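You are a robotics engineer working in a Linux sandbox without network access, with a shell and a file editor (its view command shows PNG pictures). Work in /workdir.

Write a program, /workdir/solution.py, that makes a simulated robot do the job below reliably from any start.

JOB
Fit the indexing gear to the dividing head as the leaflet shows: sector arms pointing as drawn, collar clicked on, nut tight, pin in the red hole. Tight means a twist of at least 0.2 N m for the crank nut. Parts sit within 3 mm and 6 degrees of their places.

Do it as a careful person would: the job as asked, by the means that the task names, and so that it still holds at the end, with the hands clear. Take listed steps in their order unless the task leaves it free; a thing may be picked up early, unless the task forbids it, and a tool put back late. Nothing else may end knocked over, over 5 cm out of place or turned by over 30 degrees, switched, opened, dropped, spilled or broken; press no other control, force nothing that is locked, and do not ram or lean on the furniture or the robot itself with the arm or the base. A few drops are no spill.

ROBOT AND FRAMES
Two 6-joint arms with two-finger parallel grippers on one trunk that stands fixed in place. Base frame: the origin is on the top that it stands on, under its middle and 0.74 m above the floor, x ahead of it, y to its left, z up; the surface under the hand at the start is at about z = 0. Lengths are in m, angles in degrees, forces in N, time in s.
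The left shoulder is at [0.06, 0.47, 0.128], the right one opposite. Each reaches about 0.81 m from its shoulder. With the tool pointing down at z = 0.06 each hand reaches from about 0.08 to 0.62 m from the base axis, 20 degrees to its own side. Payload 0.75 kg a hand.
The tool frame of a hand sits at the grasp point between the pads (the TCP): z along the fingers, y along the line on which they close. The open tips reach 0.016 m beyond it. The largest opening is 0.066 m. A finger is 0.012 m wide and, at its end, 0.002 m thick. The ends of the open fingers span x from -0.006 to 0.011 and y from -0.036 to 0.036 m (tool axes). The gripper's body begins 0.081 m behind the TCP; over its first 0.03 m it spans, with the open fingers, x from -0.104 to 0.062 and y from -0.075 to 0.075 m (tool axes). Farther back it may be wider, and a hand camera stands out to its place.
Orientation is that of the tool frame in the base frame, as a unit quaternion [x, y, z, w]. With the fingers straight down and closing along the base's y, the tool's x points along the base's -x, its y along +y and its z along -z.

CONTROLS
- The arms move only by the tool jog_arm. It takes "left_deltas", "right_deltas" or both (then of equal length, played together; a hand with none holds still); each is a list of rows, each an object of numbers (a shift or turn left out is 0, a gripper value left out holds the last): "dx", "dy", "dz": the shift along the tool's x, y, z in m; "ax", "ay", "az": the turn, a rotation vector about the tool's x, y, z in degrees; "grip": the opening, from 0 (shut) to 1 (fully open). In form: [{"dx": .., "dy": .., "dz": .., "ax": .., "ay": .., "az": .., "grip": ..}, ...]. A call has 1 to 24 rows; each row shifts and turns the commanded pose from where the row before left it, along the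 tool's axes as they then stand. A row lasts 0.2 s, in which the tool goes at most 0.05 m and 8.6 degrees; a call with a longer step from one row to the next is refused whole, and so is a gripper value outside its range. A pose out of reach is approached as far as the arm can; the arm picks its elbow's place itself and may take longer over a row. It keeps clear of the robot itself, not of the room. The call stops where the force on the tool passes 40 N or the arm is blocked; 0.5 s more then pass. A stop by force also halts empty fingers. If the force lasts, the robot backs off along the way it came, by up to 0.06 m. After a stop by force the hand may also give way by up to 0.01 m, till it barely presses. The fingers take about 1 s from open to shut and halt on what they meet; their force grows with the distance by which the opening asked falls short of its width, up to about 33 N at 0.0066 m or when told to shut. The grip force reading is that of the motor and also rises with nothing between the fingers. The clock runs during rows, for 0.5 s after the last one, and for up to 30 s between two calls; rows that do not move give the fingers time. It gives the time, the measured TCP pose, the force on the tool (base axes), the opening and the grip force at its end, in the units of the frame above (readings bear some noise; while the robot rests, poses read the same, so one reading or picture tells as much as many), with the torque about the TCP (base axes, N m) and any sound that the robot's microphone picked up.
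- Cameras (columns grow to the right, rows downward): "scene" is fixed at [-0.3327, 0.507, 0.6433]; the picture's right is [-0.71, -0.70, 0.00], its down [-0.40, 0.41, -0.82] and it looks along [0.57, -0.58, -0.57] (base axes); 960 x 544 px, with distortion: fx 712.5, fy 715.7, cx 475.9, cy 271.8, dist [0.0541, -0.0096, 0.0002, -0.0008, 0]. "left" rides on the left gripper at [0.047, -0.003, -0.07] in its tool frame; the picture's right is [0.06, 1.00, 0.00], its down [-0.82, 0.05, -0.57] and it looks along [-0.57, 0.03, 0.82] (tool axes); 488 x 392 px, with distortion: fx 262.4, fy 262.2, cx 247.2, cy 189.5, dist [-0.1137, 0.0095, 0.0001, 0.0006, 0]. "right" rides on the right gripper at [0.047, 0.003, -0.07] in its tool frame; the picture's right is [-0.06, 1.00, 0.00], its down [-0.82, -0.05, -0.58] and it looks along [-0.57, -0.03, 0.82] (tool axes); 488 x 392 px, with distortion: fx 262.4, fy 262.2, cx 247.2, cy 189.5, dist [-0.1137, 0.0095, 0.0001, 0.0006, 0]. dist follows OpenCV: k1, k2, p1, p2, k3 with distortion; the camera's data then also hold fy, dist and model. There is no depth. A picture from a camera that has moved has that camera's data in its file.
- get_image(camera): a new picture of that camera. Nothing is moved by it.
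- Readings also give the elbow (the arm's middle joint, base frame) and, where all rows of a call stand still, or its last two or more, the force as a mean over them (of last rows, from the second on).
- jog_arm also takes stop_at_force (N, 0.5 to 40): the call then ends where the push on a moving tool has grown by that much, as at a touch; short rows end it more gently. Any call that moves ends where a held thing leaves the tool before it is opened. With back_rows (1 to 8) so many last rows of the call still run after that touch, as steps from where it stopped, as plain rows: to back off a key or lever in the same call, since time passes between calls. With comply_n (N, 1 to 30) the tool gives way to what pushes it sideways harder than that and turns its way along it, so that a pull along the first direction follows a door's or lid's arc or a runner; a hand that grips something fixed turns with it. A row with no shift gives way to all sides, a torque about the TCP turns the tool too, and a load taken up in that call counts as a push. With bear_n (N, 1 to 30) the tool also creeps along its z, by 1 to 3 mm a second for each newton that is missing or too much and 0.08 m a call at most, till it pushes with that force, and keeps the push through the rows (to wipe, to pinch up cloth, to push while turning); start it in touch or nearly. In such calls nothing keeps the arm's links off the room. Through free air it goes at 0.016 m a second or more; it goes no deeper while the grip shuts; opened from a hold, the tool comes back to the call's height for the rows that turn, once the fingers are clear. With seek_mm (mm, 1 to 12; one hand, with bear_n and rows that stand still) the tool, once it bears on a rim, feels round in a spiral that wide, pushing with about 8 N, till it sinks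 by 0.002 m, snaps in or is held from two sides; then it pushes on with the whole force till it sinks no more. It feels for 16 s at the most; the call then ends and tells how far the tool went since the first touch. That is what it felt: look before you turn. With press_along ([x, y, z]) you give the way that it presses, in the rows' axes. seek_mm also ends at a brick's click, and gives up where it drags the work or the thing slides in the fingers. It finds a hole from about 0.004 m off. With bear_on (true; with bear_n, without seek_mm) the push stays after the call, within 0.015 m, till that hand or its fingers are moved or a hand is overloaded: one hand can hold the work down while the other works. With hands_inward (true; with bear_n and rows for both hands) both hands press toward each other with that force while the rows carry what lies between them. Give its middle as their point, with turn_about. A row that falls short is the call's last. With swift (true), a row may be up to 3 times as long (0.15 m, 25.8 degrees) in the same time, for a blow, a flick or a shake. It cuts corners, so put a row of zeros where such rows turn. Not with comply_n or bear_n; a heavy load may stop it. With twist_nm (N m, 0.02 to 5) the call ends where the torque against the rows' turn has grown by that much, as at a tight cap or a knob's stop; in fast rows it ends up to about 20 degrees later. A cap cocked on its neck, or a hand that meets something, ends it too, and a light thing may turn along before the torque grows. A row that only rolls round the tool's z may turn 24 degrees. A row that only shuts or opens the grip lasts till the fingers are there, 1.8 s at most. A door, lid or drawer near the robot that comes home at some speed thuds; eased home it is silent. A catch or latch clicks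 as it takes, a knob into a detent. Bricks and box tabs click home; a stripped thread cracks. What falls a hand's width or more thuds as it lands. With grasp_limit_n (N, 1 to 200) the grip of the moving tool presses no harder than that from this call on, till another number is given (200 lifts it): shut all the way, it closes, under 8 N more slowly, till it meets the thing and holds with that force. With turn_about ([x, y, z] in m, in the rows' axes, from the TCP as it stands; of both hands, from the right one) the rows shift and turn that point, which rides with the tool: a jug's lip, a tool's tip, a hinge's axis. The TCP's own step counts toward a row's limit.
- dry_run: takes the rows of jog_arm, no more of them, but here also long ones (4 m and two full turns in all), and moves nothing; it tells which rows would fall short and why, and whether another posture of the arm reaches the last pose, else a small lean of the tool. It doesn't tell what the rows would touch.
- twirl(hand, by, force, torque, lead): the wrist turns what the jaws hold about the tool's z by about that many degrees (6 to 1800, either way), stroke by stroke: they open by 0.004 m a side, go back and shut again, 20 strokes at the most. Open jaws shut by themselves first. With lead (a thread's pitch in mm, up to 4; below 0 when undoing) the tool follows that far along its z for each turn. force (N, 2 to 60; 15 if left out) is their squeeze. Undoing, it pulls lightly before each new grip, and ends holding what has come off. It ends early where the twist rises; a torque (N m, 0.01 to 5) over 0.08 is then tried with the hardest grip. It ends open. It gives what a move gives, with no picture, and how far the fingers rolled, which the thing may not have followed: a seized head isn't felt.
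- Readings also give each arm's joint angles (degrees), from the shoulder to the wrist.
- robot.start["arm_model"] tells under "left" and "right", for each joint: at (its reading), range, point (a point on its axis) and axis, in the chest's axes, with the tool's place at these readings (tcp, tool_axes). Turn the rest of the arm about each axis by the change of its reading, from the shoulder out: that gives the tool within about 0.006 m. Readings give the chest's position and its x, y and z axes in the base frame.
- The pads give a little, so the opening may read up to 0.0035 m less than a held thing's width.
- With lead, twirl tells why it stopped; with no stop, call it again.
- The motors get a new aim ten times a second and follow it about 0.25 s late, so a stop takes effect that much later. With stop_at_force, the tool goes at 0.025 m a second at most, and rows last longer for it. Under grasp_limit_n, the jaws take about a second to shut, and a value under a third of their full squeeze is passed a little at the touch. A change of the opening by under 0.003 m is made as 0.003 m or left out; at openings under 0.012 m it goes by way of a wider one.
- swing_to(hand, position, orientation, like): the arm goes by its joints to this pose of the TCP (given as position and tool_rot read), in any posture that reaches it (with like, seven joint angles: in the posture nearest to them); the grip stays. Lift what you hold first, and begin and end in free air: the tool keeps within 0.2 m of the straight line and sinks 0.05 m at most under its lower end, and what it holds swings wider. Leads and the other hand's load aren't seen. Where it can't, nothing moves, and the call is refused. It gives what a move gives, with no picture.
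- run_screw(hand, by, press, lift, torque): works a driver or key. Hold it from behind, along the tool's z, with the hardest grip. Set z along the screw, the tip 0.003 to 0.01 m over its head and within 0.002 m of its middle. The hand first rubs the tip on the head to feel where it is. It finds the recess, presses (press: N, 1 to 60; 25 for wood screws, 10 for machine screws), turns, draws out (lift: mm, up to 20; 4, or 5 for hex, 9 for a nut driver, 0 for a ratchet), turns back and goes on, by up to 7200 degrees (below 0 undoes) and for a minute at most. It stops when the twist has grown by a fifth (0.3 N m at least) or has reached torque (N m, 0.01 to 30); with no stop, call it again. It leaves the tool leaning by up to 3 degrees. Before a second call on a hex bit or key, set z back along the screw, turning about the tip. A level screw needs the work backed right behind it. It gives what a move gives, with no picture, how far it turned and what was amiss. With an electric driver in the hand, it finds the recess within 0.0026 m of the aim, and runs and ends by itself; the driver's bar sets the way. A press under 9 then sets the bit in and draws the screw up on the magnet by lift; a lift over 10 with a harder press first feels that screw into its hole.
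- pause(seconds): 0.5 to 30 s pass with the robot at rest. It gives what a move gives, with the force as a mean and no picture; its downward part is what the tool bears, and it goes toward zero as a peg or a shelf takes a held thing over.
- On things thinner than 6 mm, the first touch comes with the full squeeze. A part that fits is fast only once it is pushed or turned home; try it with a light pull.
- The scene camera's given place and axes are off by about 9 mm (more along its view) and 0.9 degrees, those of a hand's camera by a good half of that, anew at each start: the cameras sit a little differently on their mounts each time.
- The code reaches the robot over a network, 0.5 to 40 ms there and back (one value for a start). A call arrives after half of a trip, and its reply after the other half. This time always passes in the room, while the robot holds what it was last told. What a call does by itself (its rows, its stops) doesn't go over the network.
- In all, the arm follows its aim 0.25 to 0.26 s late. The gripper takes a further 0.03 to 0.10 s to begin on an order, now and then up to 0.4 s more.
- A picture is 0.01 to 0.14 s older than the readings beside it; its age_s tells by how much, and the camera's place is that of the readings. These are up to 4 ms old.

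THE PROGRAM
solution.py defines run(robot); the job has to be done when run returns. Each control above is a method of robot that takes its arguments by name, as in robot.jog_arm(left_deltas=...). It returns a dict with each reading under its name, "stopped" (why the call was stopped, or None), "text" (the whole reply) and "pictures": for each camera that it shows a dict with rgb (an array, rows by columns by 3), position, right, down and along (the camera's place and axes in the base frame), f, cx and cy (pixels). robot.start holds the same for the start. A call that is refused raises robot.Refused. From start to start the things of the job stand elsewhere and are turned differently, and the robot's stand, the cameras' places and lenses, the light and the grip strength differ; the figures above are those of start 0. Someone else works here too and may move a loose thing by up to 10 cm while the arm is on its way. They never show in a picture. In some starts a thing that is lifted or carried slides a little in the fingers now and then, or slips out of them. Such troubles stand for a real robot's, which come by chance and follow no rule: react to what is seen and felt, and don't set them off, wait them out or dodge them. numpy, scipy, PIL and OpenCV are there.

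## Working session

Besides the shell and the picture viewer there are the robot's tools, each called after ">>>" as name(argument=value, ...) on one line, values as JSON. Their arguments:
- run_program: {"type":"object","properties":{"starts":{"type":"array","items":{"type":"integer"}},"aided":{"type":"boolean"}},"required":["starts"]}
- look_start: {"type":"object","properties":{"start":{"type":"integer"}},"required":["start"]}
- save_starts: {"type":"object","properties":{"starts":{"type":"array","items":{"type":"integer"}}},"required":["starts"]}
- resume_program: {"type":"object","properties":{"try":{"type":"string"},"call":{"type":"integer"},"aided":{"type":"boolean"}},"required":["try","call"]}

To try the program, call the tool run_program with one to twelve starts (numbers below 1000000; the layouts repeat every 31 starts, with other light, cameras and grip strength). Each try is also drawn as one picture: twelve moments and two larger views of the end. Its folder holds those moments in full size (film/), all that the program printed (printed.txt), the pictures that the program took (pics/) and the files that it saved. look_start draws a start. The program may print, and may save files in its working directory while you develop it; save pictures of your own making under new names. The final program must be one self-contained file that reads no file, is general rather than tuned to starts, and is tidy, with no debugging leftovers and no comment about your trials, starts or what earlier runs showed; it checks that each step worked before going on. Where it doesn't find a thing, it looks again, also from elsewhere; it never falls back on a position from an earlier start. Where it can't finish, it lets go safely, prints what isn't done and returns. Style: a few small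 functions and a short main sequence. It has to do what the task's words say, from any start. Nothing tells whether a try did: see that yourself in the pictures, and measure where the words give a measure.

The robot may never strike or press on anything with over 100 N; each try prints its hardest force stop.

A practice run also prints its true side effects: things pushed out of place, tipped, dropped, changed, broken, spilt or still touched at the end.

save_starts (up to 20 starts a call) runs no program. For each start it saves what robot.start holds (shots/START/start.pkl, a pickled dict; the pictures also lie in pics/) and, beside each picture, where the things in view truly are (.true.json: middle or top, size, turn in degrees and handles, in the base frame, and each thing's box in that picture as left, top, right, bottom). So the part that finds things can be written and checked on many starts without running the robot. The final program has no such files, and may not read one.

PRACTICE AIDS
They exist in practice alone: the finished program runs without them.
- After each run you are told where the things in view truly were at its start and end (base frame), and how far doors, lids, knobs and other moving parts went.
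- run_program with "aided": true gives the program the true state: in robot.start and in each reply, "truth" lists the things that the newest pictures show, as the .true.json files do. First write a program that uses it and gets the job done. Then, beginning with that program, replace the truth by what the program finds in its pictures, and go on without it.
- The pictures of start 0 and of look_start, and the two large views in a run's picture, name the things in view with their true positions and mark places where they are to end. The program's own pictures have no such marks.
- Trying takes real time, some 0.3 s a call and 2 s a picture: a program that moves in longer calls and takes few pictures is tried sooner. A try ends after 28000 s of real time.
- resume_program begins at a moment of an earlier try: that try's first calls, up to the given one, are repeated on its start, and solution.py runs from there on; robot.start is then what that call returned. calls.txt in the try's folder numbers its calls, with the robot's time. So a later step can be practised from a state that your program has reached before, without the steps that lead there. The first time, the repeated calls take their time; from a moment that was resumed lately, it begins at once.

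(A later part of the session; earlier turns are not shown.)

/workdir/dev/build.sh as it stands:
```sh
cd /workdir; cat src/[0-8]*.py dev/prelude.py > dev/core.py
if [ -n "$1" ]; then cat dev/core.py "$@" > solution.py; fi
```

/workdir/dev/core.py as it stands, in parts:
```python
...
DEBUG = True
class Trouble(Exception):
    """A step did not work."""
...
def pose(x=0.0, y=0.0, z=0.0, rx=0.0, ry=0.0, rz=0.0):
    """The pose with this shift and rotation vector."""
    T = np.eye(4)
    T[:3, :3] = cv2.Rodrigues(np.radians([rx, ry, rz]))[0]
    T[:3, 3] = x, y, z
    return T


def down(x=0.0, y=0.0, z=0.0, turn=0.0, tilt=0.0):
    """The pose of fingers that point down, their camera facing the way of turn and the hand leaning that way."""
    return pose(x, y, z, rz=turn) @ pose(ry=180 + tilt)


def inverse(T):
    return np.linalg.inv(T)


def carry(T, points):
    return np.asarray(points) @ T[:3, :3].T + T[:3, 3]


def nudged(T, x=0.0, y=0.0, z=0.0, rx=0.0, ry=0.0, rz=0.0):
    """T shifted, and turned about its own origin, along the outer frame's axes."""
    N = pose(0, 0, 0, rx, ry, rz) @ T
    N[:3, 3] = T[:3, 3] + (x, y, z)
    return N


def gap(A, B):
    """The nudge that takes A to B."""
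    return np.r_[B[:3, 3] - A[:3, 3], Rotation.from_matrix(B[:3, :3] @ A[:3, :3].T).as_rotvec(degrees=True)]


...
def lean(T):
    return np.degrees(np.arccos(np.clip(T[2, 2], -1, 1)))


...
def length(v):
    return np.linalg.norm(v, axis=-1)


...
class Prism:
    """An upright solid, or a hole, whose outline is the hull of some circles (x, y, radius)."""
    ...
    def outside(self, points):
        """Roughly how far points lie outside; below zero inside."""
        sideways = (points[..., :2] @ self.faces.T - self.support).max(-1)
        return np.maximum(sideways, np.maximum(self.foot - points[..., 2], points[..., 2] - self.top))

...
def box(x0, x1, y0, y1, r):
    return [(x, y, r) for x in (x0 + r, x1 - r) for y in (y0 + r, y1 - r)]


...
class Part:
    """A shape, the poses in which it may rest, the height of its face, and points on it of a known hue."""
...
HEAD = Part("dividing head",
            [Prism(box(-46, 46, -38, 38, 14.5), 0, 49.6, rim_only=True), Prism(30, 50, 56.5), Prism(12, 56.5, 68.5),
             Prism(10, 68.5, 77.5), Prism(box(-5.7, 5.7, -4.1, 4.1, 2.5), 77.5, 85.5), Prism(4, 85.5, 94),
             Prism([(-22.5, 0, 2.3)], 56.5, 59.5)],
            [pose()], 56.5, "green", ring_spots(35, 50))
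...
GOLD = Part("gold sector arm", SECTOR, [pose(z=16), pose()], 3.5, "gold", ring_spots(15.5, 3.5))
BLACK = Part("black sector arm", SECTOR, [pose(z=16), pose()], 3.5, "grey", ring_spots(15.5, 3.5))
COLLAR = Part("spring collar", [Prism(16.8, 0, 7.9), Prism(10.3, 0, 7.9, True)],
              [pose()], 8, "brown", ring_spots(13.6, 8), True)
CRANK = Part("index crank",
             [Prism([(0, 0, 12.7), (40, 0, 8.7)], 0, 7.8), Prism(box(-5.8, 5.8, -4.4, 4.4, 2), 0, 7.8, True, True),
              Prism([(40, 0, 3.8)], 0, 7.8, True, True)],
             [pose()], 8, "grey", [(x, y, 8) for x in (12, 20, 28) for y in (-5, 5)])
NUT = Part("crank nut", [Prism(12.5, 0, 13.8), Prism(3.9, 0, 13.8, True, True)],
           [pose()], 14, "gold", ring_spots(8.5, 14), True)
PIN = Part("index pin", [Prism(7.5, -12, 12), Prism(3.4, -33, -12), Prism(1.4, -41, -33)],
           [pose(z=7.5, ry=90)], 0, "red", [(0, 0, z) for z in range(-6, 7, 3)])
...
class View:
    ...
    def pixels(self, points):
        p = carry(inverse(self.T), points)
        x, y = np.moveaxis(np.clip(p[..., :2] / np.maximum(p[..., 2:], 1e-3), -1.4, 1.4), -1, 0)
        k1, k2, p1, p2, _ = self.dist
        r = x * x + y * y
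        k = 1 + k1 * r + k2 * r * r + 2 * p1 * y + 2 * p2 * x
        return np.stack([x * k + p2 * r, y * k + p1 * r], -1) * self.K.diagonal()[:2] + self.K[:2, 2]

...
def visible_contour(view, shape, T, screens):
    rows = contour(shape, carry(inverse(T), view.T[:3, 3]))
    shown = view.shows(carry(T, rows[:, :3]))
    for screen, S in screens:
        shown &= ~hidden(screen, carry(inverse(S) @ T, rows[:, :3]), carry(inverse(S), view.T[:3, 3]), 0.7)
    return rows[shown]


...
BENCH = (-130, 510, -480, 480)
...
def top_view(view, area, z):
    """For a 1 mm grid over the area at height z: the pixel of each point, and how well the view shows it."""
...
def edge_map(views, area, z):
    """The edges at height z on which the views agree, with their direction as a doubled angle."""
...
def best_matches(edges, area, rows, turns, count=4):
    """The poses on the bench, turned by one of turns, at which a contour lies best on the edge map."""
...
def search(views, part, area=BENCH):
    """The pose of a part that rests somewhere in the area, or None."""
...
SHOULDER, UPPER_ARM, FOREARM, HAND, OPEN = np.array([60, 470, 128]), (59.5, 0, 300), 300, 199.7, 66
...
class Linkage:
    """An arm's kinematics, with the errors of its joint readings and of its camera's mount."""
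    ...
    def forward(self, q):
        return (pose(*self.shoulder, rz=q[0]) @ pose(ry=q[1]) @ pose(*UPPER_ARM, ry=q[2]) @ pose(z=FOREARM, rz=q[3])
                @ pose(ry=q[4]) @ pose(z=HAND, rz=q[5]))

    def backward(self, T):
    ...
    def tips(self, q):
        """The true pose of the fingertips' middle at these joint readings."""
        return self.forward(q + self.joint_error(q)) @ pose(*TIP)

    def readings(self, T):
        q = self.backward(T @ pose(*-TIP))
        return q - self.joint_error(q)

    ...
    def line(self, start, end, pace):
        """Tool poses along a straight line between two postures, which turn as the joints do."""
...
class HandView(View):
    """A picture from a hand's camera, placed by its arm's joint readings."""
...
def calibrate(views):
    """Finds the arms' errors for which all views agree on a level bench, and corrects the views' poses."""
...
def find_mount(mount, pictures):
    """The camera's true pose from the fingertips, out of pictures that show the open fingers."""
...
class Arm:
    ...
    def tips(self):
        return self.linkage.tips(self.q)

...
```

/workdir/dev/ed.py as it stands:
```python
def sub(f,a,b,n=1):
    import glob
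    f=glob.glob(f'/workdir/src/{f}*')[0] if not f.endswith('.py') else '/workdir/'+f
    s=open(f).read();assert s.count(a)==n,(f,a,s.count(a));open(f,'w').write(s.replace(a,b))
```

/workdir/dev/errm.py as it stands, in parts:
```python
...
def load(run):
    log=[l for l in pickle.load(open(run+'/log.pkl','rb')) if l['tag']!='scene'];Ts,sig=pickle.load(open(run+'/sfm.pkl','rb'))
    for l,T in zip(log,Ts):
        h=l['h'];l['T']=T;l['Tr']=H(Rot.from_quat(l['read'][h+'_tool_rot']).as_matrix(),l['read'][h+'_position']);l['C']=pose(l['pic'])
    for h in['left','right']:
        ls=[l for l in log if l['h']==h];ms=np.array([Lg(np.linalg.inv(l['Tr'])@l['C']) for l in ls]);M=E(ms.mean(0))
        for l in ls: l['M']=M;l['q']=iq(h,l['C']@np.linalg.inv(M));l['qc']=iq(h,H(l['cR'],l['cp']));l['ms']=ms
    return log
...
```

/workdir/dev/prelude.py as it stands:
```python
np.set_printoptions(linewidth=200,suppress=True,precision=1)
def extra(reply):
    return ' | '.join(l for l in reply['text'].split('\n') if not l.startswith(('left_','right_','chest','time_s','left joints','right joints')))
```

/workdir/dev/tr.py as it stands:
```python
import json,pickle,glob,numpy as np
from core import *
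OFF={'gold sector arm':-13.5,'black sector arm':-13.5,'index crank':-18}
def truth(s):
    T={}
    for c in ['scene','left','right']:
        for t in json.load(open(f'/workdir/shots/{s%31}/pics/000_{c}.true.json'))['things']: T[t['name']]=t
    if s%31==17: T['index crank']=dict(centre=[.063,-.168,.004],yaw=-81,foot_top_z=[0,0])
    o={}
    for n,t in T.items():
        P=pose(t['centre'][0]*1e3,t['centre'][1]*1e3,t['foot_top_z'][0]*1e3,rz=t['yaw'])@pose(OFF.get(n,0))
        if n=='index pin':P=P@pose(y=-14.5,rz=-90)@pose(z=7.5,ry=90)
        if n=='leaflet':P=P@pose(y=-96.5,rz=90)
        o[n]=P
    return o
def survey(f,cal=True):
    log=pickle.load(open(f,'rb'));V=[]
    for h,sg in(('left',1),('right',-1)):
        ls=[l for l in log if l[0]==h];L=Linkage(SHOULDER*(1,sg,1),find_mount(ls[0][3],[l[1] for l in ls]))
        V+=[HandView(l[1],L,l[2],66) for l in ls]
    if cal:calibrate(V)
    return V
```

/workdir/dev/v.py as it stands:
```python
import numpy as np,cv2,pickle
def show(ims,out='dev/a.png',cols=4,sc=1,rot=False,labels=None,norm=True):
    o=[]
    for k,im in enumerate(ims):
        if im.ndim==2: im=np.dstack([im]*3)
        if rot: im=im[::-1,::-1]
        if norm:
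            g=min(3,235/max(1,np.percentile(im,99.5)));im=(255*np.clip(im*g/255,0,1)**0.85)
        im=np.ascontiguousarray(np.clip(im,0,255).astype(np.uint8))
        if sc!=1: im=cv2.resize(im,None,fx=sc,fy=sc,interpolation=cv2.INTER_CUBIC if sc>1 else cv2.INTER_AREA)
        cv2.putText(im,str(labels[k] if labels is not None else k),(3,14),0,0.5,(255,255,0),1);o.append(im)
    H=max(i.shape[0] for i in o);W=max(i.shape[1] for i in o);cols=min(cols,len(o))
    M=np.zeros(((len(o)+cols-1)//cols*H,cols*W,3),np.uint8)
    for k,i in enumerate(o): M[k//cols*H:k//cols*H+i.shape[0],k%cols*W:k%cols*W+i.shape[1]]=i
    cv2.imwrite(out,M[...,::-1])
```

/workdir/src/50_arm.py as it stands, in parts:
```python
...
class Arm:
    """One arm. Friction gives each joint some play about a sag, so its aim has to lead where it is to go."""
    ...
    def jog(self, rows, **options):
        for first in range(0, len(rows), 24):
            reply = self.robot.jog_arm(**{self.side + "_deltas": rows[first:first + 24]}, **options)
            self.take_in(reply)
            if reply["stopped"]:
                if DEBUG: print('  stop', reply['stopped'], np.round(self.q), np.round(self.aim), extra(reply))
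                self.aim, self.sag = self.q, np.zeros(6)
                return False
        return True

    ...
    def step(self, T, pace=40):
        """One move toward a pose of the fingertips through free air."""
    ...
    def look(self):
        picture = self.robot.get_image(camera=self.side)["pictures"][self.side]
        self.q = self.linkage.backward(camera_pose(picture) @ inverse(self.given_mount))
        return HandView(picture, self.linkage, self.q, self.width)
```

```bash
cd /workdir && cat > src/55_room.py <<'E'
# ---------------------------------------------------------------- keeping clear

JOINT_RANGE = np.array([(-150, -60, 25, -160, 20, -166), (150, 62, 170, 160, 121, 166)])
ROBOT_BODY = [([Prism(52, 0, 62), Prism(34, 62, 114)], pose()), ([Prism(22, 0, 500)], pose(z=100, ry=-35)),
              *(([Prism(105, 0, 12), Prism(62, 0, 150)], pose(60, y)) for y in (-470, 470))]
ELBOW_ROOM = 590


def balls(linkage, q, width):
    """Balls (x, y, z, radius) that cover the fingers, the hand and the forearm."""
    side = [(0, width / 2 + y, z, r) for y, z, r in ((2, -4, 4), (4, -13, 7), (7, -27, 12), (12, -48, 18))]
    side.append((-3, 48, -99, 34))
    hand = np.array([(x, y * sign, z, r) for x, y, z, r in side for sign in (-1, 1)]
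                    + [(47, 0, -94, 17), (-3, 0, -110, 36), (-52, 0, -140, 22), (-90, 0, -131, 31), (-3, 0, -160, 36)],
                    float)
    hand[:, :3] = carry(linkage.tips(q), hand[:, :3])
    forearm = np.linspace(carry(linkage.forward(q), (0, 0, -HAND)), linkage.elbow(q), 6)
    return np.vstack([hand, np.c_[forearm, [48, 42, 38, 32, 32, 22]]])


def clearance(linkage, q, width, obstacles):
    """The least distance of the arm from the obstacles, the bench and the walls; far below zero out of range."""
    if (q < JOINT_RANGE[0]).any() or (q > JOINT_RANGE[1]).any():
        return -1000
    centres, radii = np.split(balls(linkage, q, width), [3], axis=1)
    distance = np.minimum(ELBOW_ROOM - np.abs(centres[:, 1]), centres[:, 2] + 100 * (radii[:, 0] < 15))
    for shape, T in obstacles:
        local = carry(inverse(T), centres)
        distance = np.min([distance] + [prism.outside(local) for prism in shape if not prism.hole], 0)
    return (distance - radii[:, 0]).min()


E
./py -c "
from ed import sub
sub('40','''    def joint_error(self, q):''','''    def elbow(self, q):
        return carry(pose(*self.shoulder, rz=q[0]) @ pose(ry=q[1]), (0, 0, UPPER_ARM[2]))

    def joint_error(self, q):''')
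sub('25','''PLATE = Part(''','''HEAD_BULK = [Prism(box(-67, 67, -40, 40, 6), 0, 14), Prism(box(-19, 19, 0, 47, 2), 0, 48),
             Prism(box(-12, 12, 0, 68, 2), 15, 42)]
LEAFLET = [Prism(box(0, 328, -210, 210, 1), -120, 0)]
PLATE = Part(''')
"; sh dev/build.sh; cat > dev/cov.py <<'E'
import pickle,core
from tr import *
from v import show
log=pickle.load(open('runs/012_start0/survey.pkl','rb'));L=Linkage(SHOULDER,log[0][3]);pic=log[0][1]
obs=ROBOT_BODY+[(LEAFLET,pose(270,100,ry=-54)),([Prism([(130,0,10),(220,0,10),(170,50,10)],0,110)],pose())]
A=(-60,440,-100,440)
def ev(c):
    q=L.readings(down(*c));cl=clearance(L,q,66,obs)
    if cl<14: return None
    return top_view(HandView(pic,L,q,66),A,8)[1][::5,::5]
x,y=np.mgrid[A[0]:A[1]:5,A[2]:A[3]:5];need=(x>-30)&(x<410)&(y>-20)&(y<410)&(np.hypot(x-60,y-470)>110)&(np.hypot(x,y)>50)
from itertools import product
import random
random.seed(0);C=list(product(range(40,330,20),range(20,420,20),(130,160,190),range(-200,70,20),(-10,0,10)));random.shuffle(C)
W=[(c,w) for c in C[:5000] if (w:=ev(c)) is not None];print(len(W))
def val(w): return np.clip(w/0.7,0,1)
M=np.array([val(w)[need] for _,w in W])
fixed=[(170,220,70,-50,10)];base=sum(val(ev(c))[need] for c in fixed)
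sel=[]
sc=lambda t:(1-np.exp(-1.3*t)).mean(-1)
for k in range(9): sel.append(sc(base+M[sel].sum(0)+M).argmax())
for it in range(4):
    for k in range(9): o=sel[:k]+sel[k+1:];sel[k]=sc(base+M[o].sum(0)+M).argmax()
S=sorted([W[i][0] for i in sel]+fixed,key=lambda c:-c[3]);print(S,sc(base+M[sel].sum(0)),(base+M[sel].sum(0)).min())
E
time ./py dev/cov.py
```

```text
bash:  2875 Killed                     ./py dev/cov.py

real	1m24.384s
user	1m17.206s
sys	0m9.677s
```

```bash
cd /workdir && sed -i 's/\[1\]\[::5,::5\]/[1][::5,::5].copy()/' dev/cov.py && time ./py dev/cov.py
```

```text
3483
[(80, 40, 130, 20, 10), (60, 160, 190, 0, 10), (40, 160, 160, -20, 10), (170, 220, 70, -50, 10), (220, 320, 190, -80, 10), (220, 320, 190, -80, 10), (220, 320, 160, -100, 10), (320, 80, 190, -180, 10), (320, 180, 160, -180, 10), (320, 240, 190, -180, 10)] 0.95428663 0.0
real	1m46.324s
user	1m22.714s
sys	0m25.297s
```

```bash
cd /workdir && cat > dev/cov.py <<'E'
import pickle,core
from tr import *
from v import show
log=pickle.load(open('runs/012_start0/survey.pkl','rb'));L=Linkage(SHOULDER,log[0][3]);pic=log[0][1]
obs=ROBOT_BODY+[(LEAFLET,pose(270,100,ry=-54)),(LEAFLET,pose(-70,170,rz=185)@pose(ry=-54)),([Prism([(130,0,10),(220,0,10),(170,50,10)],0,110)],pose())]
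A=(-60,440,-440,440)
S=[(290,330,160,40,10),(110,200,100,60,-12),(60,150,150,10,10),(220,130,180,30,5),(110,30,150,0,10),(250,20,160,-10,-5),(210,150,150,-90,10),(160,230,70,-60,10),(270,320,170,-100,10),(300,320,150,-180,5),(220,200,130,-190,-5),(220,70,160,-170,10)]
W=0;pq=L.readings(down(300,420,170))
for c in S+[(300,420,170)]:
    q=L.readings(down(*c));print(c,np.round(q),round(clearance(L,q,66,obs)),round(min(clearance(L,L.backward(T),66,obs) for T in L.line(pq,q,20))));pq=q
    if len(c)>3:W=W+np.clip(top_view(HandView(pic,L,q,66),A,8)[1]/0.6,0,1)
W=W+W[:,::-1]
im=cv2.applyColorMap(np.uint8(np.clip(W*50,0,255)),cv2.COLORMAP_JET)[...,::-1].copy()
for s in range(31):
    for n,T in truth(s).items():
        if 'rest' not in n and n!='leaflet': cv2.circle(im,(int(T[1,3]-A[2]),int(T[0,3]-A[0])),3,(255,255,255),-1)
show([im],rot=True,norm=False)
E
./py dev/cov.py
```

```text
(290, 330, 160, 40, 10) [-24. -13. 115.  -9.  83. -62.] 58 58
(110, 200, 100, 60, -12) [ -85.   -5.  119.    7.   76. -147.] 70 40
(60, 150, 150, 10, 10) [-83.  -7. 110. -10.  76. -90.] 63 63
(220, 130, 180, 30, 5) [-61.   3.  93.  -5.  84. -91.] 70 53
(110, 30, 150, 0, 10) [-78.  18.  78. -10.  86. -77.] 40 40
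(250, 20, 160, -10, -5) [-69.  25.  65.   4.  87. -59.] 50 40
(210, 150, 150, -90, 10) [-67.   7.  94.   4.  88.  22.] 69 40
(160, 230, 70, -60, 10) [-66.  -4. 124.  -1.  70.  -6.] 54 54
(270, 320, 170, -100, 10) [-43. -14. 114.   8.  86.  56.] 47 45
(300, 320, 150, -180, 5) [-35. -16. 120.   3.  73. 145.] 50 47
(220, 200, 130, -190, -5) [-57.  -4. 111.  -4.  77. 134.] 79 49
(220, 70, 160, -170, 10) [-74.  13.  84.  10.  82.  95.] 50 40
(300, 420, 170) [-12. -20. 119.   0.  81. -12.] 74 45
```

View /workdir/dev/a.png

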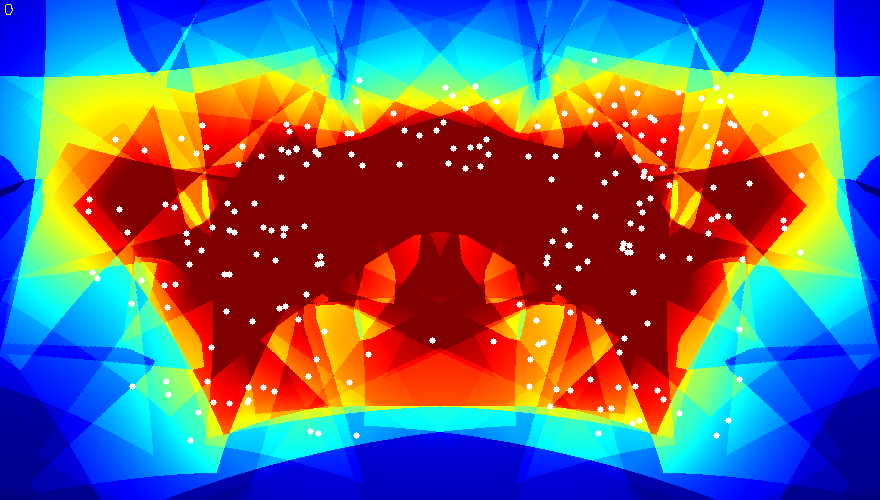

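```bash
cd /workdir && cat > src/60_bench.py <<'E'
# ---------------------------------------------------------------- the bench and what lies on it

SURVEY = [(290, 330, 160, 40, 10), (110, 200, 100, 60, -12), (60, 150, 150, 10, 10), (220, 130, 180, 30, 5),
          (110, 30, 150, 0, 10), (250, 20, 160, -10, -5), (210, 150, 150, -90, 10), (160, 230, 70, -60, 10),
          (270, 320, 170, -100, 10), (220, 70, 160, -170, 10), (90, 200, 135, -200, 5), (300, 300, 150, -180, -5)]
PARKING = (300, 420, 170)
HOVER = 38


def around(T, radius):
    x, y = np.int32(T[:2, 3])
    return x - radius, x + radius, y - radius, y + radius


class Bench:
    """The two arms, and what they know of the things between them."""

    def __init__(self, robot):
        self.arms = [Arm(robot, "left"), Arm(robot, "right")]
        self.fixtures, self.places = list(ROBOT_BODY), {}
        self.head, self.stack = None, list(HEAD.shape)

    def survey(self):
        """Pictures of the whole bench from both hands."""
        views = []
        for arm, other in (self.arms, self.arms[::-1]):
            self.park(other)
            for x, y, z, turn, tilt in SURVEY:
                arm.step(down(x, y * arm.sign, z, turn * arm.sign, tilt))
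                views.append(arm.look())
        return views

    def get_bearings(self):
        views = self.survey()
        if DEBUG: keep_survey(views)
        for linkage in (arm.linkage for arm in self.arms):
            linkage.mount = find_mount(linkage.mount, [view.picture for view in views if view.linkage is linkage])
        views = [HandView(view.picture, view.linkage, view.q, OPEN) for view in views]
        calibrate(views)
        self.head = search(views, HEAD)
        if self.head is None:
            raise Trouble("the dividing head was not found")
        self.fixtures += [(HEAD_BULK, self.head), (LEAFLET, find_leaflet(views))]
        self.places = {part: T for part in PARTS if (T := search(views, part)) is not None}

    def room(self, arm, T, width, besides=None):
        obstacles = self.fixtures + [(part.shape, P) for part, P in self.places.items() if part is not besides]
        obstacles += [] if self.head is None else [(self.stack, self.head)]
        return clearance(arm.linkage, arm.linkage.readings(T), width, obstacles)

    def park(self, arm):
        goal = down(*PARKING * np.array([1, arm.sign, 1]))
        if length(gap(arm.tips, goal)) > 30:
            self.go(arm, goal)

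    def go(self, arm, goal, heights=(50, 80, 112, 135, 170), pace=40):
        """Moves up, across and down, as low as keeps the arm clear."""
        def vias(T, z):
            inward = (0, -arm.sign) * np.maximum(np.abs(T[1, 3]) - 200, 0).repeat(2)
            return [nudged(T, *share * inward, max(z - T[2, 3], 0)) for share in (0, 1)]

        def room_along(route):
            q = [arm.linkage.readings(T) for T in route]
            way = np.vstack([arm.linkage.line(a, b, 15) for a, b in zip(q, q[1:])])
            return min(self.room(arm, arm.linkage.tips(arm.linkage.backward(T)), arm.width) for T in way)

        enough = min(15, self.room(arm, arm.tips, arm.width), self.room(arm, goal, arm.width)) - 2
        routes = ([arm.tips, A, B, goal] for z in heights for A, B in product(vias(arm.tips, z), vias(goal, z)))
        route = next((route for route in routes if room_along(route) > enough), None)
        if route is None:
            raise Trouble(f"the {arm.side} arm has no clear way")
        for T in route[1:]:
            if length(gap(arm.tips, T)) > 3:
                arm.step(T, pace)

    def reach(self, arm, goal, **options):
        self.park(self.arms[arm is self.arms[0]])
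        self.go(arm, goal, **options)

    def best_pose(self, options, width, arms=None, besides=None):
        """Of (pose, cost) options, the arm and the pose that leave the most room at the least cost."""
        def worth(arm, T, cost):
            stretch = length((T[:3, 3] - arm.linkage.shoulder)[:2]) / 100 + abs(arm.linkage.readings(T)[5]) / 150
            return min(self.room(arm, T, width, besides), 9) - cost - stretch

        arm, (T, _) = max(product(arms or self.arms, options), key=lambda choice: worth(choice[0], *choice[1]))
        if DEBUG: print("  pose", arm.side, np.round(arm.linkage.readings(T)), "tilt", round(180 - lean(T)), "room", round(self.room(arm, T, width, besides), 1))
        if self.room(arm, T, width, besides) < -6:
            raise Trouble("no arm gets there")
        return arm, T


E
./py -c "
from ed import sub
sub('25','''for z in range(-6, 7, 3)])
''','''for z in range(-6, 7, 3)])
PARTS = PLATE, GOLD, BLACK, COLLAR, CRANK, NUT, PIN
''')
sub('35','''def tints(views''','''def find_leaflet(views):
    \"\"\"The pose of the leaflet's face, from the line on which it stands.\"\"\"
    area = (230, *BENCH[1:])
    foot = np.array([(0, y, 0, 0, 1, 0) for y in range(-210, 210)])
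    return next(best_matches(edge_map(views, area, 0), area, foot, np.arange(-20, 20, 0.25)))[0] @ pose(ry=-54)


def tints(views''')
"
cat >> dev/prelude.py <<'E'
import pickle
def keep_survey(views): pickle.dump([('left' if v.linkage.shoulder[1]>0 else 'right',v.picture,v.q,v.linkage.mount) for v in views],open('survey.pkl','wb'))
NOTES=[]
def note(label,v,items,c=None,half=110):
    sc=240/half;u=v.pixels(items[0][1][:3,3] if c is None else np.array(c,float));x0,y0=int(u[0]-half),int(u[1]-half)
    im=cv2.warpAffine(v.rgb,np.array([[sc,0,-x0*sc],[0,sc,-y0*sc]],float),(480,480),flags=cv2.INTER_CUBIC)
    im=(255*np.clip(im/max(np.percentile(im,99.7),1),0,1)**0.7).astype(np.uint8)
    for k,(shape,T) in enumerate(items):
        for p in v.pixels(carry(T,visible_contour(v,shape,T,items[:k]+items[k+1:])[:,:3])): cv2.circle(im,tuple(np.int32(np.round((p-(x0,y0))*sc)).tolist()),1,((0,255,255),(255,0,255),(0,255,0))[k],-1)
    im=np.ascontiguousarray(im[::-1,::-1,::-1]);cv2.putText(im,f'{len(NOTES)} {label}',(3,16),0,0.55,(0,255,255),1)
    cv2.imwrite('n%03d.jpg'%len(NOTES),im);NOTES.append(label)
    pickle.dump(dict(label=label,picture=v.picture,T=v.T,clear=v.clear,items=[([(p.circles,p.foot,p.top,p.hole,p.rim_only) for p in s],T) for s,T in items]),open('n%03d.pkl'%(len(NOTES)-1),'wb'))
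    return len(NOTES)-1
class Spy:
    def __init__(s,r): s.r=r;s.start=r.start;s.Refused=r.Refused;s.n=0;s.truth=None
    def __getattr__(s,k):
        def f(**kw):
            o=getattr(s.r,k)(**kw);s.n+=1
            if o.get('truth'): s.truth=o['truth']
            if k!='get_image' and extra(o): print('   [%d %s]'%(s.n,k),extra(o)[:400])
            return o
        return f
def true(b,part):
    t=b.arms[0].robot.truth
    if isinstance(t,dict):t=t.get('things',t)
    return [(x['centre'],x['yaw'],x['tilt'],x['foot_top_z']) for x in t or [] if x['name']==part.name]
def mark(b,label,**more):
    st=dict(arms=[(a.given_mount,a.linkage.mount,a.linkage.errors,a.aim,a.sag) for a in b.arms],head=b.head,places={p.name:T for p,T in b.places.items()},
      stack=[(p.circles,p.foot,p.top,p.hole,p.rim_only) for p in b.stack],fixtures=[([(p.circles,p.foot,p.top,p.hole,p.rim_only) for p in s],T) for s,T in b.fixtures],n=b.arms[0].robot.n,more=more)
    pickle.dump(st,open(f'state_{label}.pkl','wb'));print('MARK',label,st['n'])
def restore(robot):
    b=Bench(robot);st=pickle.loads(STATE);robot.n=st['n']
    for a,s in zip(b.arms,st['arms']): a.given_mount,a.linkage.mount,a.linkage.errors,a.aim,a.sag=s
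    b.head=st['head'];b.places={p:st['places'][p.name] for p in PARTS if p.name in st['places']};b.stack=[Prism(*p) for p in st['stack']];b.fixtures=[([Prism(*p) for p in s],T) for s,T in st['fixtures']]
    return b,st['more']
E
sed -i "s/if DEBUG: print('  stop', reply\['stopped'\], np.round(self.q), np.round(self.aim), extra(reply))/if DEBUG: print('  stop', np.round(self.q), np.round(self.aim))/" src/50_arm.py
sh dev/build.sh; cat > dev/t2.py <<'E'
import sys,time,core
from tr import *
core.DEBUG=False
for f in sys.argv[1:]:
    s=int(f.split('start')[1].split('/')[0]);V=survey(f);tr=truth(s);t=time.time()
    print(s,gap(tr['leaflet'],find_leaflet(V)@pose(ry=54)),tr['leaflet'][:2,3],time.time()-t)
E
./py dev/t2.py runs/012_*/survey.pkl
```

```text
0 [ 3.4  5.4  0.  -0.  -0.   1. ] [425.6  39.6] 1.4935481548309326
1 [ 1.4 -2.6  0.   0.  -0.   0.2] [370.6  37.6] 1.3896243572235107
13 [-2.5  4.7  0.  -0.  -0.  -0.5] [394.5 -28.7] 1.5766217708587646
2 [10.  -2.1  0.   0.  -0.  -0.7] [381.   -0.9] 1.3612263202667236
3 [12.4  6.9  0.   0.  -0.   0.3] [372.6 -92.9] 1.506725788116455
5 [ 5.5  2.   0.   0.  -0.  -0.5] [374.5  -6. ] 1.348156452178955
9 [-1.5  2.   0.   0.   0.   0. ] [309.5  98. ] 1.4789552688598633
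```

```bash
cd /workdir && ls . src dev runs && wc -l src/*.py && cat src/10_base.py src/20_shape.py src/25_parts.py
```

```text
.:
dev
pics
py
runs
shots
solution.py
src
start0

dev:
a.png
b.png
build.sh
c.png
core.py
cov.py
crop.py
d.png
dims.py
ed.py
errm.py
errm2.py
f2.py
f3.py
fing.py
fric.py
geo.py
hand.py
headT.pkl
kin.py
leaf.py
leaf2.py
lib0.py
list_truth.py
m0.png
m1.png
m2.png
m_probe.py
m_survey.py
mont.py
o1
o2
post.py
prelude.py
sfm.py
t.py
t2.py
tr.py
v.py
wall.py

runs:
003_start21
004_start0
005_start0
006_start0
006_start4
006_start6
007_start0
007_start4
008_start0
009_start0
010_start0
011_start0
012_start0
012_start1
012_start13
012_start17
012_start18
012_start2
012_start21
012_start24
012_start28
012_start3
012_start5
012_start9
013_start28

src:
10_base.py
20_shape.py
25_parts.py
30_view.py
35_find.py
40_model.py
50_arm.py
55_room.py
60_bench.py
   71 src/10_base.py
   62 src/20_shape.py
   47 src/25_parts.py
   87 src/30_view.py
  101 src/35_find.py
  159 src/40_model.py
   79 src/50_arm.py
   32 src/55_room.py
   92 src/60_bench.py
  730 total
"""Fits the indexing gear to the dividing head.

The arms first calibrate themselves on the bench's texture. Each part is then found by its outline, taken,
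measured in the fingers and threaded onto the spindle, and its seat is checked in a picture.
Lengths are in mm and angles in degrees; poses are 4 x 4 matrices.
"""
from itertools import combinations, product

import cv2
import numpy as np
from scipy.optimize import least_squares
from scipy.spatial.transform import Rotation

DEBUG = True


class Trouble(Exception):
    """A step did not work."""


# ---------------------------------------------------------------- poses

def pose(x=0.0, y=0.0, z=0.0, rx=0.0, ry=0.0, rz=0.0):
    """The pose with this shift and rotation vector."""
    T = np.eye(4)
    T[:3, :3] = cv2.Rodrigues(np.radians([rx, ry, rz]))[0]
    T[:3, 3] = x, y, z
    return T


def down(x=0.0, y=0.0, z=0.0, turn=0.0, tilt=0.0):
    """The pose of fingers that point down, their camera facing the way of turn and the hand leaning that way."""
    return pose(x, y, z, rz=turn) @ pose(ry=180 + tilt)


def inverse(T):
    return np.linalg.inv(T)


def carry(T, points):
    return np.asarray(points) @ T[:3, :3].T + T[:3, 3]


def nudged(T, x=0.0, y=0.0, z=0.0, rx=0.0, ry=0.0, rz=0.0):
    """T shifted, and turned about its own origin, along the outer frame's axes."""
    N = pose(0, 0, 0, rx, ry, rz) @ T
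    N[:3, 3] = T[:3, 3] + (x, y, z)
    return N


def gap(A, B):
    """The nudge that takes A to B."""
    return np.r_[B[:3, 3] - A[:3, 3], Rotation.from_matrix(B[:3, :3] @ A[:3, :3].T).as_rotvec(degrees=True)]


def heading(T):
    return np.degrees(np.arctan2(T[1, 0], T[0, 0]))


def lean(T):
    return np.degrees(np.arccos(np.clip(T[2, 2], -1, 1)))


def wrap(angle):
    return (angle + 180) % 360 - 180


def length(v):
    return np.linalg.norm(v, axis=-1)


# ---------------------------------------------------------------- shapes

class Prism:
    """An upright solid, or a hole, whose outline is the hull of some circles (x, y, radius)."""

    def __init__(self, circles, foot, top, hole=False, rim_only=False):
        self.foot, self.top, self.hole, self.rim_only = foot, top, hole, rim_only
        self.circles = circles = np.array([(0, 0, circles)] if np.isscalar(circles) else circles, float)
        turn = np.radians(np.arange(0.5, 361))
        out = np.c_[np.cos(turn), np.sin(turn)]
        support = out @ circles[:, :2].T + circles[:, 2]
        outermost = circles[support.argmax(1)]
        hull = outermost[:, :2] + outermost[:, 2:] * out
        along = np.r_[0, np.cumsum(length(np.diff(hull, axis=0)))]
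        stops = np.linspace(0, along[-1], int(np.clip(along[-1] / 1.5, 8, 150)), endpoint=False)
        self.points = np.c_[np.interp(stops, along, hull[:, 0]), np.interp(stops, along, hull[:, 1])]
        self.normals = out[np.searchsorted(along, stops)] * (-1 if hole else 1)
        self.faces, self.support = out[:-1:15], support.max(1)[:-1:15]

    def moved(self, T):
        circles = np.c_[carry(T, self.circles * (1, 1, 0))[:, :2], self.circles[:, 2]]
        return Prism(circles, self.foot + T[2, 3], self.top + T[2, 3], self.hole, self.rim_only)

    def outside(self, points):
        """Roughly how far points lie outside; below zero inside."""
        sideways = (points[..., :2] @ self.faces.T - self.support).max(-1)
        return np.maximum(sideways, np.maximum(self.foot - points[..., 2], points[..., 2] - self.top))

    def edges(self, eye):
        """Points on the contour as seen from eye, and the contour's direction at each."""
        facing = (((eye[:2] - self.points) * self.normals).sum(1) > 0) & (not self.rim_only)
        ways = np.c_[-self.normals[:, 1], self.normals[:, 0], np.zeros(len(facing))]
        rows = []
        for z, shown in ((self.top, facing != (eye[2] > self.top)), (self.foot, facing != (eye[2] < self.foot))):
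            rows.append(np.c_[self.points, np.full(len(facing), z), ways][shown])
        for x, y in self.points[(facing != np.roll(facing, 1)) & (not self.hole)]:
            rows += [[(x, y, z, 0, 0, 1)] for z in np.arange(self.foot + 1.5, self.top - 1.4, 1.2)]
        return np.vstack(rows)


def hidden(shape, points, eye, margin=-0.3):
    """Which points, given in the shape's frame, the shape hides from eye."""
    way = (eye - points) / length(eye - points)[:, None]
    steps = points[:, None] + way[:, None] * np.r_[1:12, 12:90:2.5][:, None]
    blocked = np.zeros(steps.shape[:2], bool)
    for prism in shape:
        if not prism.hole:
            blocked |= prism.outside(steps) < margin
        elif not prism.rim_only:
            blocked &= prism.outside(steps) > -margin
    return blocked.any(1)


def contour(shape, eye):
    rows = np.vstack([prism.edges(eye) for prism in shape])
    return rows[~hidden(shape, rows[:, :3], eye)]


def box(x0, x1, y0, y1, r):
    return [(x, y, r) for x in (x0 + r, x1 - r) for y in (y0 + r, y1 - r)]


def hole_circle(count, radius, size):
    turn = np.arange(count) * 2 * np.pi / count
    return [Prism([(radius * np.cos(a), radius * np.sin(a), size)], 0, 4.8, True, True) for a in turn]


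class Part:
    """A shape, the poses in which it may rest, the height of its face, and points on it of a known hue."""

    def __init__(self, name, shape, rests, face, hue, spots, is_round=False):
        self.name, self.shape, self.rests, self.face = name, shape, rests, face
        self.hue, self.spots, self.is_round = hue, np.array(spots, float), is_round


def ring_spots(radius, z):
    return [carry(pose(rz=a), (radius, 0, z)) for a in range(0, 360, 30)]


# All frames have z along the spindle; x points to the red hole, or along the arm or the crank.
SECTOR = [Prism(18.9, 0, 3.5), Prism([(18, 0, 5), (42.6, 0, 2.8)], 0, 3.5), Prism([(27.7, 0, 3.1)], 3.5, 10.3),
          Prism(12.15, 0, 3.5, True)]
HEAD = Part("dividing head",
            [Prism(box(-46, 46, -38, 38, 14.5), 0, 49.6, rim_only=True), Prism(30, 50, 56.5), Prism(12, 56.5, 68.5),
             Prism(10, 68.5, 77.5), Prism(box(-5.7, 5.7, -4.1, 4.1, 2.5), 77.5, 85.5), Prism(4, 85.5, 94),
             Prism([(-22.5, 0, 2.3)], 56.5, 59.5)],
            [pose()], 56.5, "green", ring_spots(35, 50))
HEAD_BULK = [Prism(box(-67, 67, -40, 40, 6), 0, 14), Prism(box(-19, 19, 0, 47, 2), 0, 48),
             Prism(box(-12, 12, 0, 68, 2), 15, 42)]
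LEAFLET = [Prism(box(0, 328, -210, 210, 1), -120, 0)]
PLATE = Part("index plate",
             [Prism(46.7, 0, 4.8), Prism(12.1, 0, 4.8, True)] + hole_circle(1, -22.5, 2.3) + hole_circle(24, 40, 1.45)
             + hole_circle(21, 34.5, 1.45) + hole_circle(18, 29, 1.45),
             [pose(z=24), pose()], 4.8, "grey", ring_spots(17, 4.8))
GOLD = Part("gold sector arm", SECTOR, [pose(z=16), pose()], 3.5, "gold", ring_spots(15.5, 3.5))
BLACK = Part("black sector arm", SECTOR, [pose(z=16), pose()], 3.5, "grey", ring_spots(15.5, 3.5))
COLLAR = Part("spring collar", [Prism(16.8, 0, 7.9), Prism(10.3, 0, 7.9, True)],
              [pose()], 8, "brown", ring_spots(13.6, 8), True)
CRANK = Part("index crank",
             [Prism([(0, 0, 12.7), (40, 0, 8.7)], 0, 7.8), Prism(box(-5.8, 5.8, -4.4, 4.4, 2), 0, 7.8, True, True),
              Prism([(40, 0, 3.8)], 0, 7.8, True, True)],
             [pose()], 8, "grey", [(x, y, 8) for x in (12, 20, 28) for y in (-5, 5)])
NUT = Part("crank nut", [Prism(12.5, 0, 13.8), Prism(3.9, 0, 13.8, True, True)],
           [pose()], 14, "gold", ring_spots(8.5, 14), True)
PIN = Part("index pin", [Prism(7.5, -12, 12), Prism(3.4, -33, -12), Prism(1.4, -41, -33)],
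           [pose(z=7.5, ry=90)], 0, "red", [(0, 0, z) for z in range(-6, 7, 3)])
PARTS = PLATE, GOLD, BLACK, COLLAR, CRANK, NUT, PIN
```

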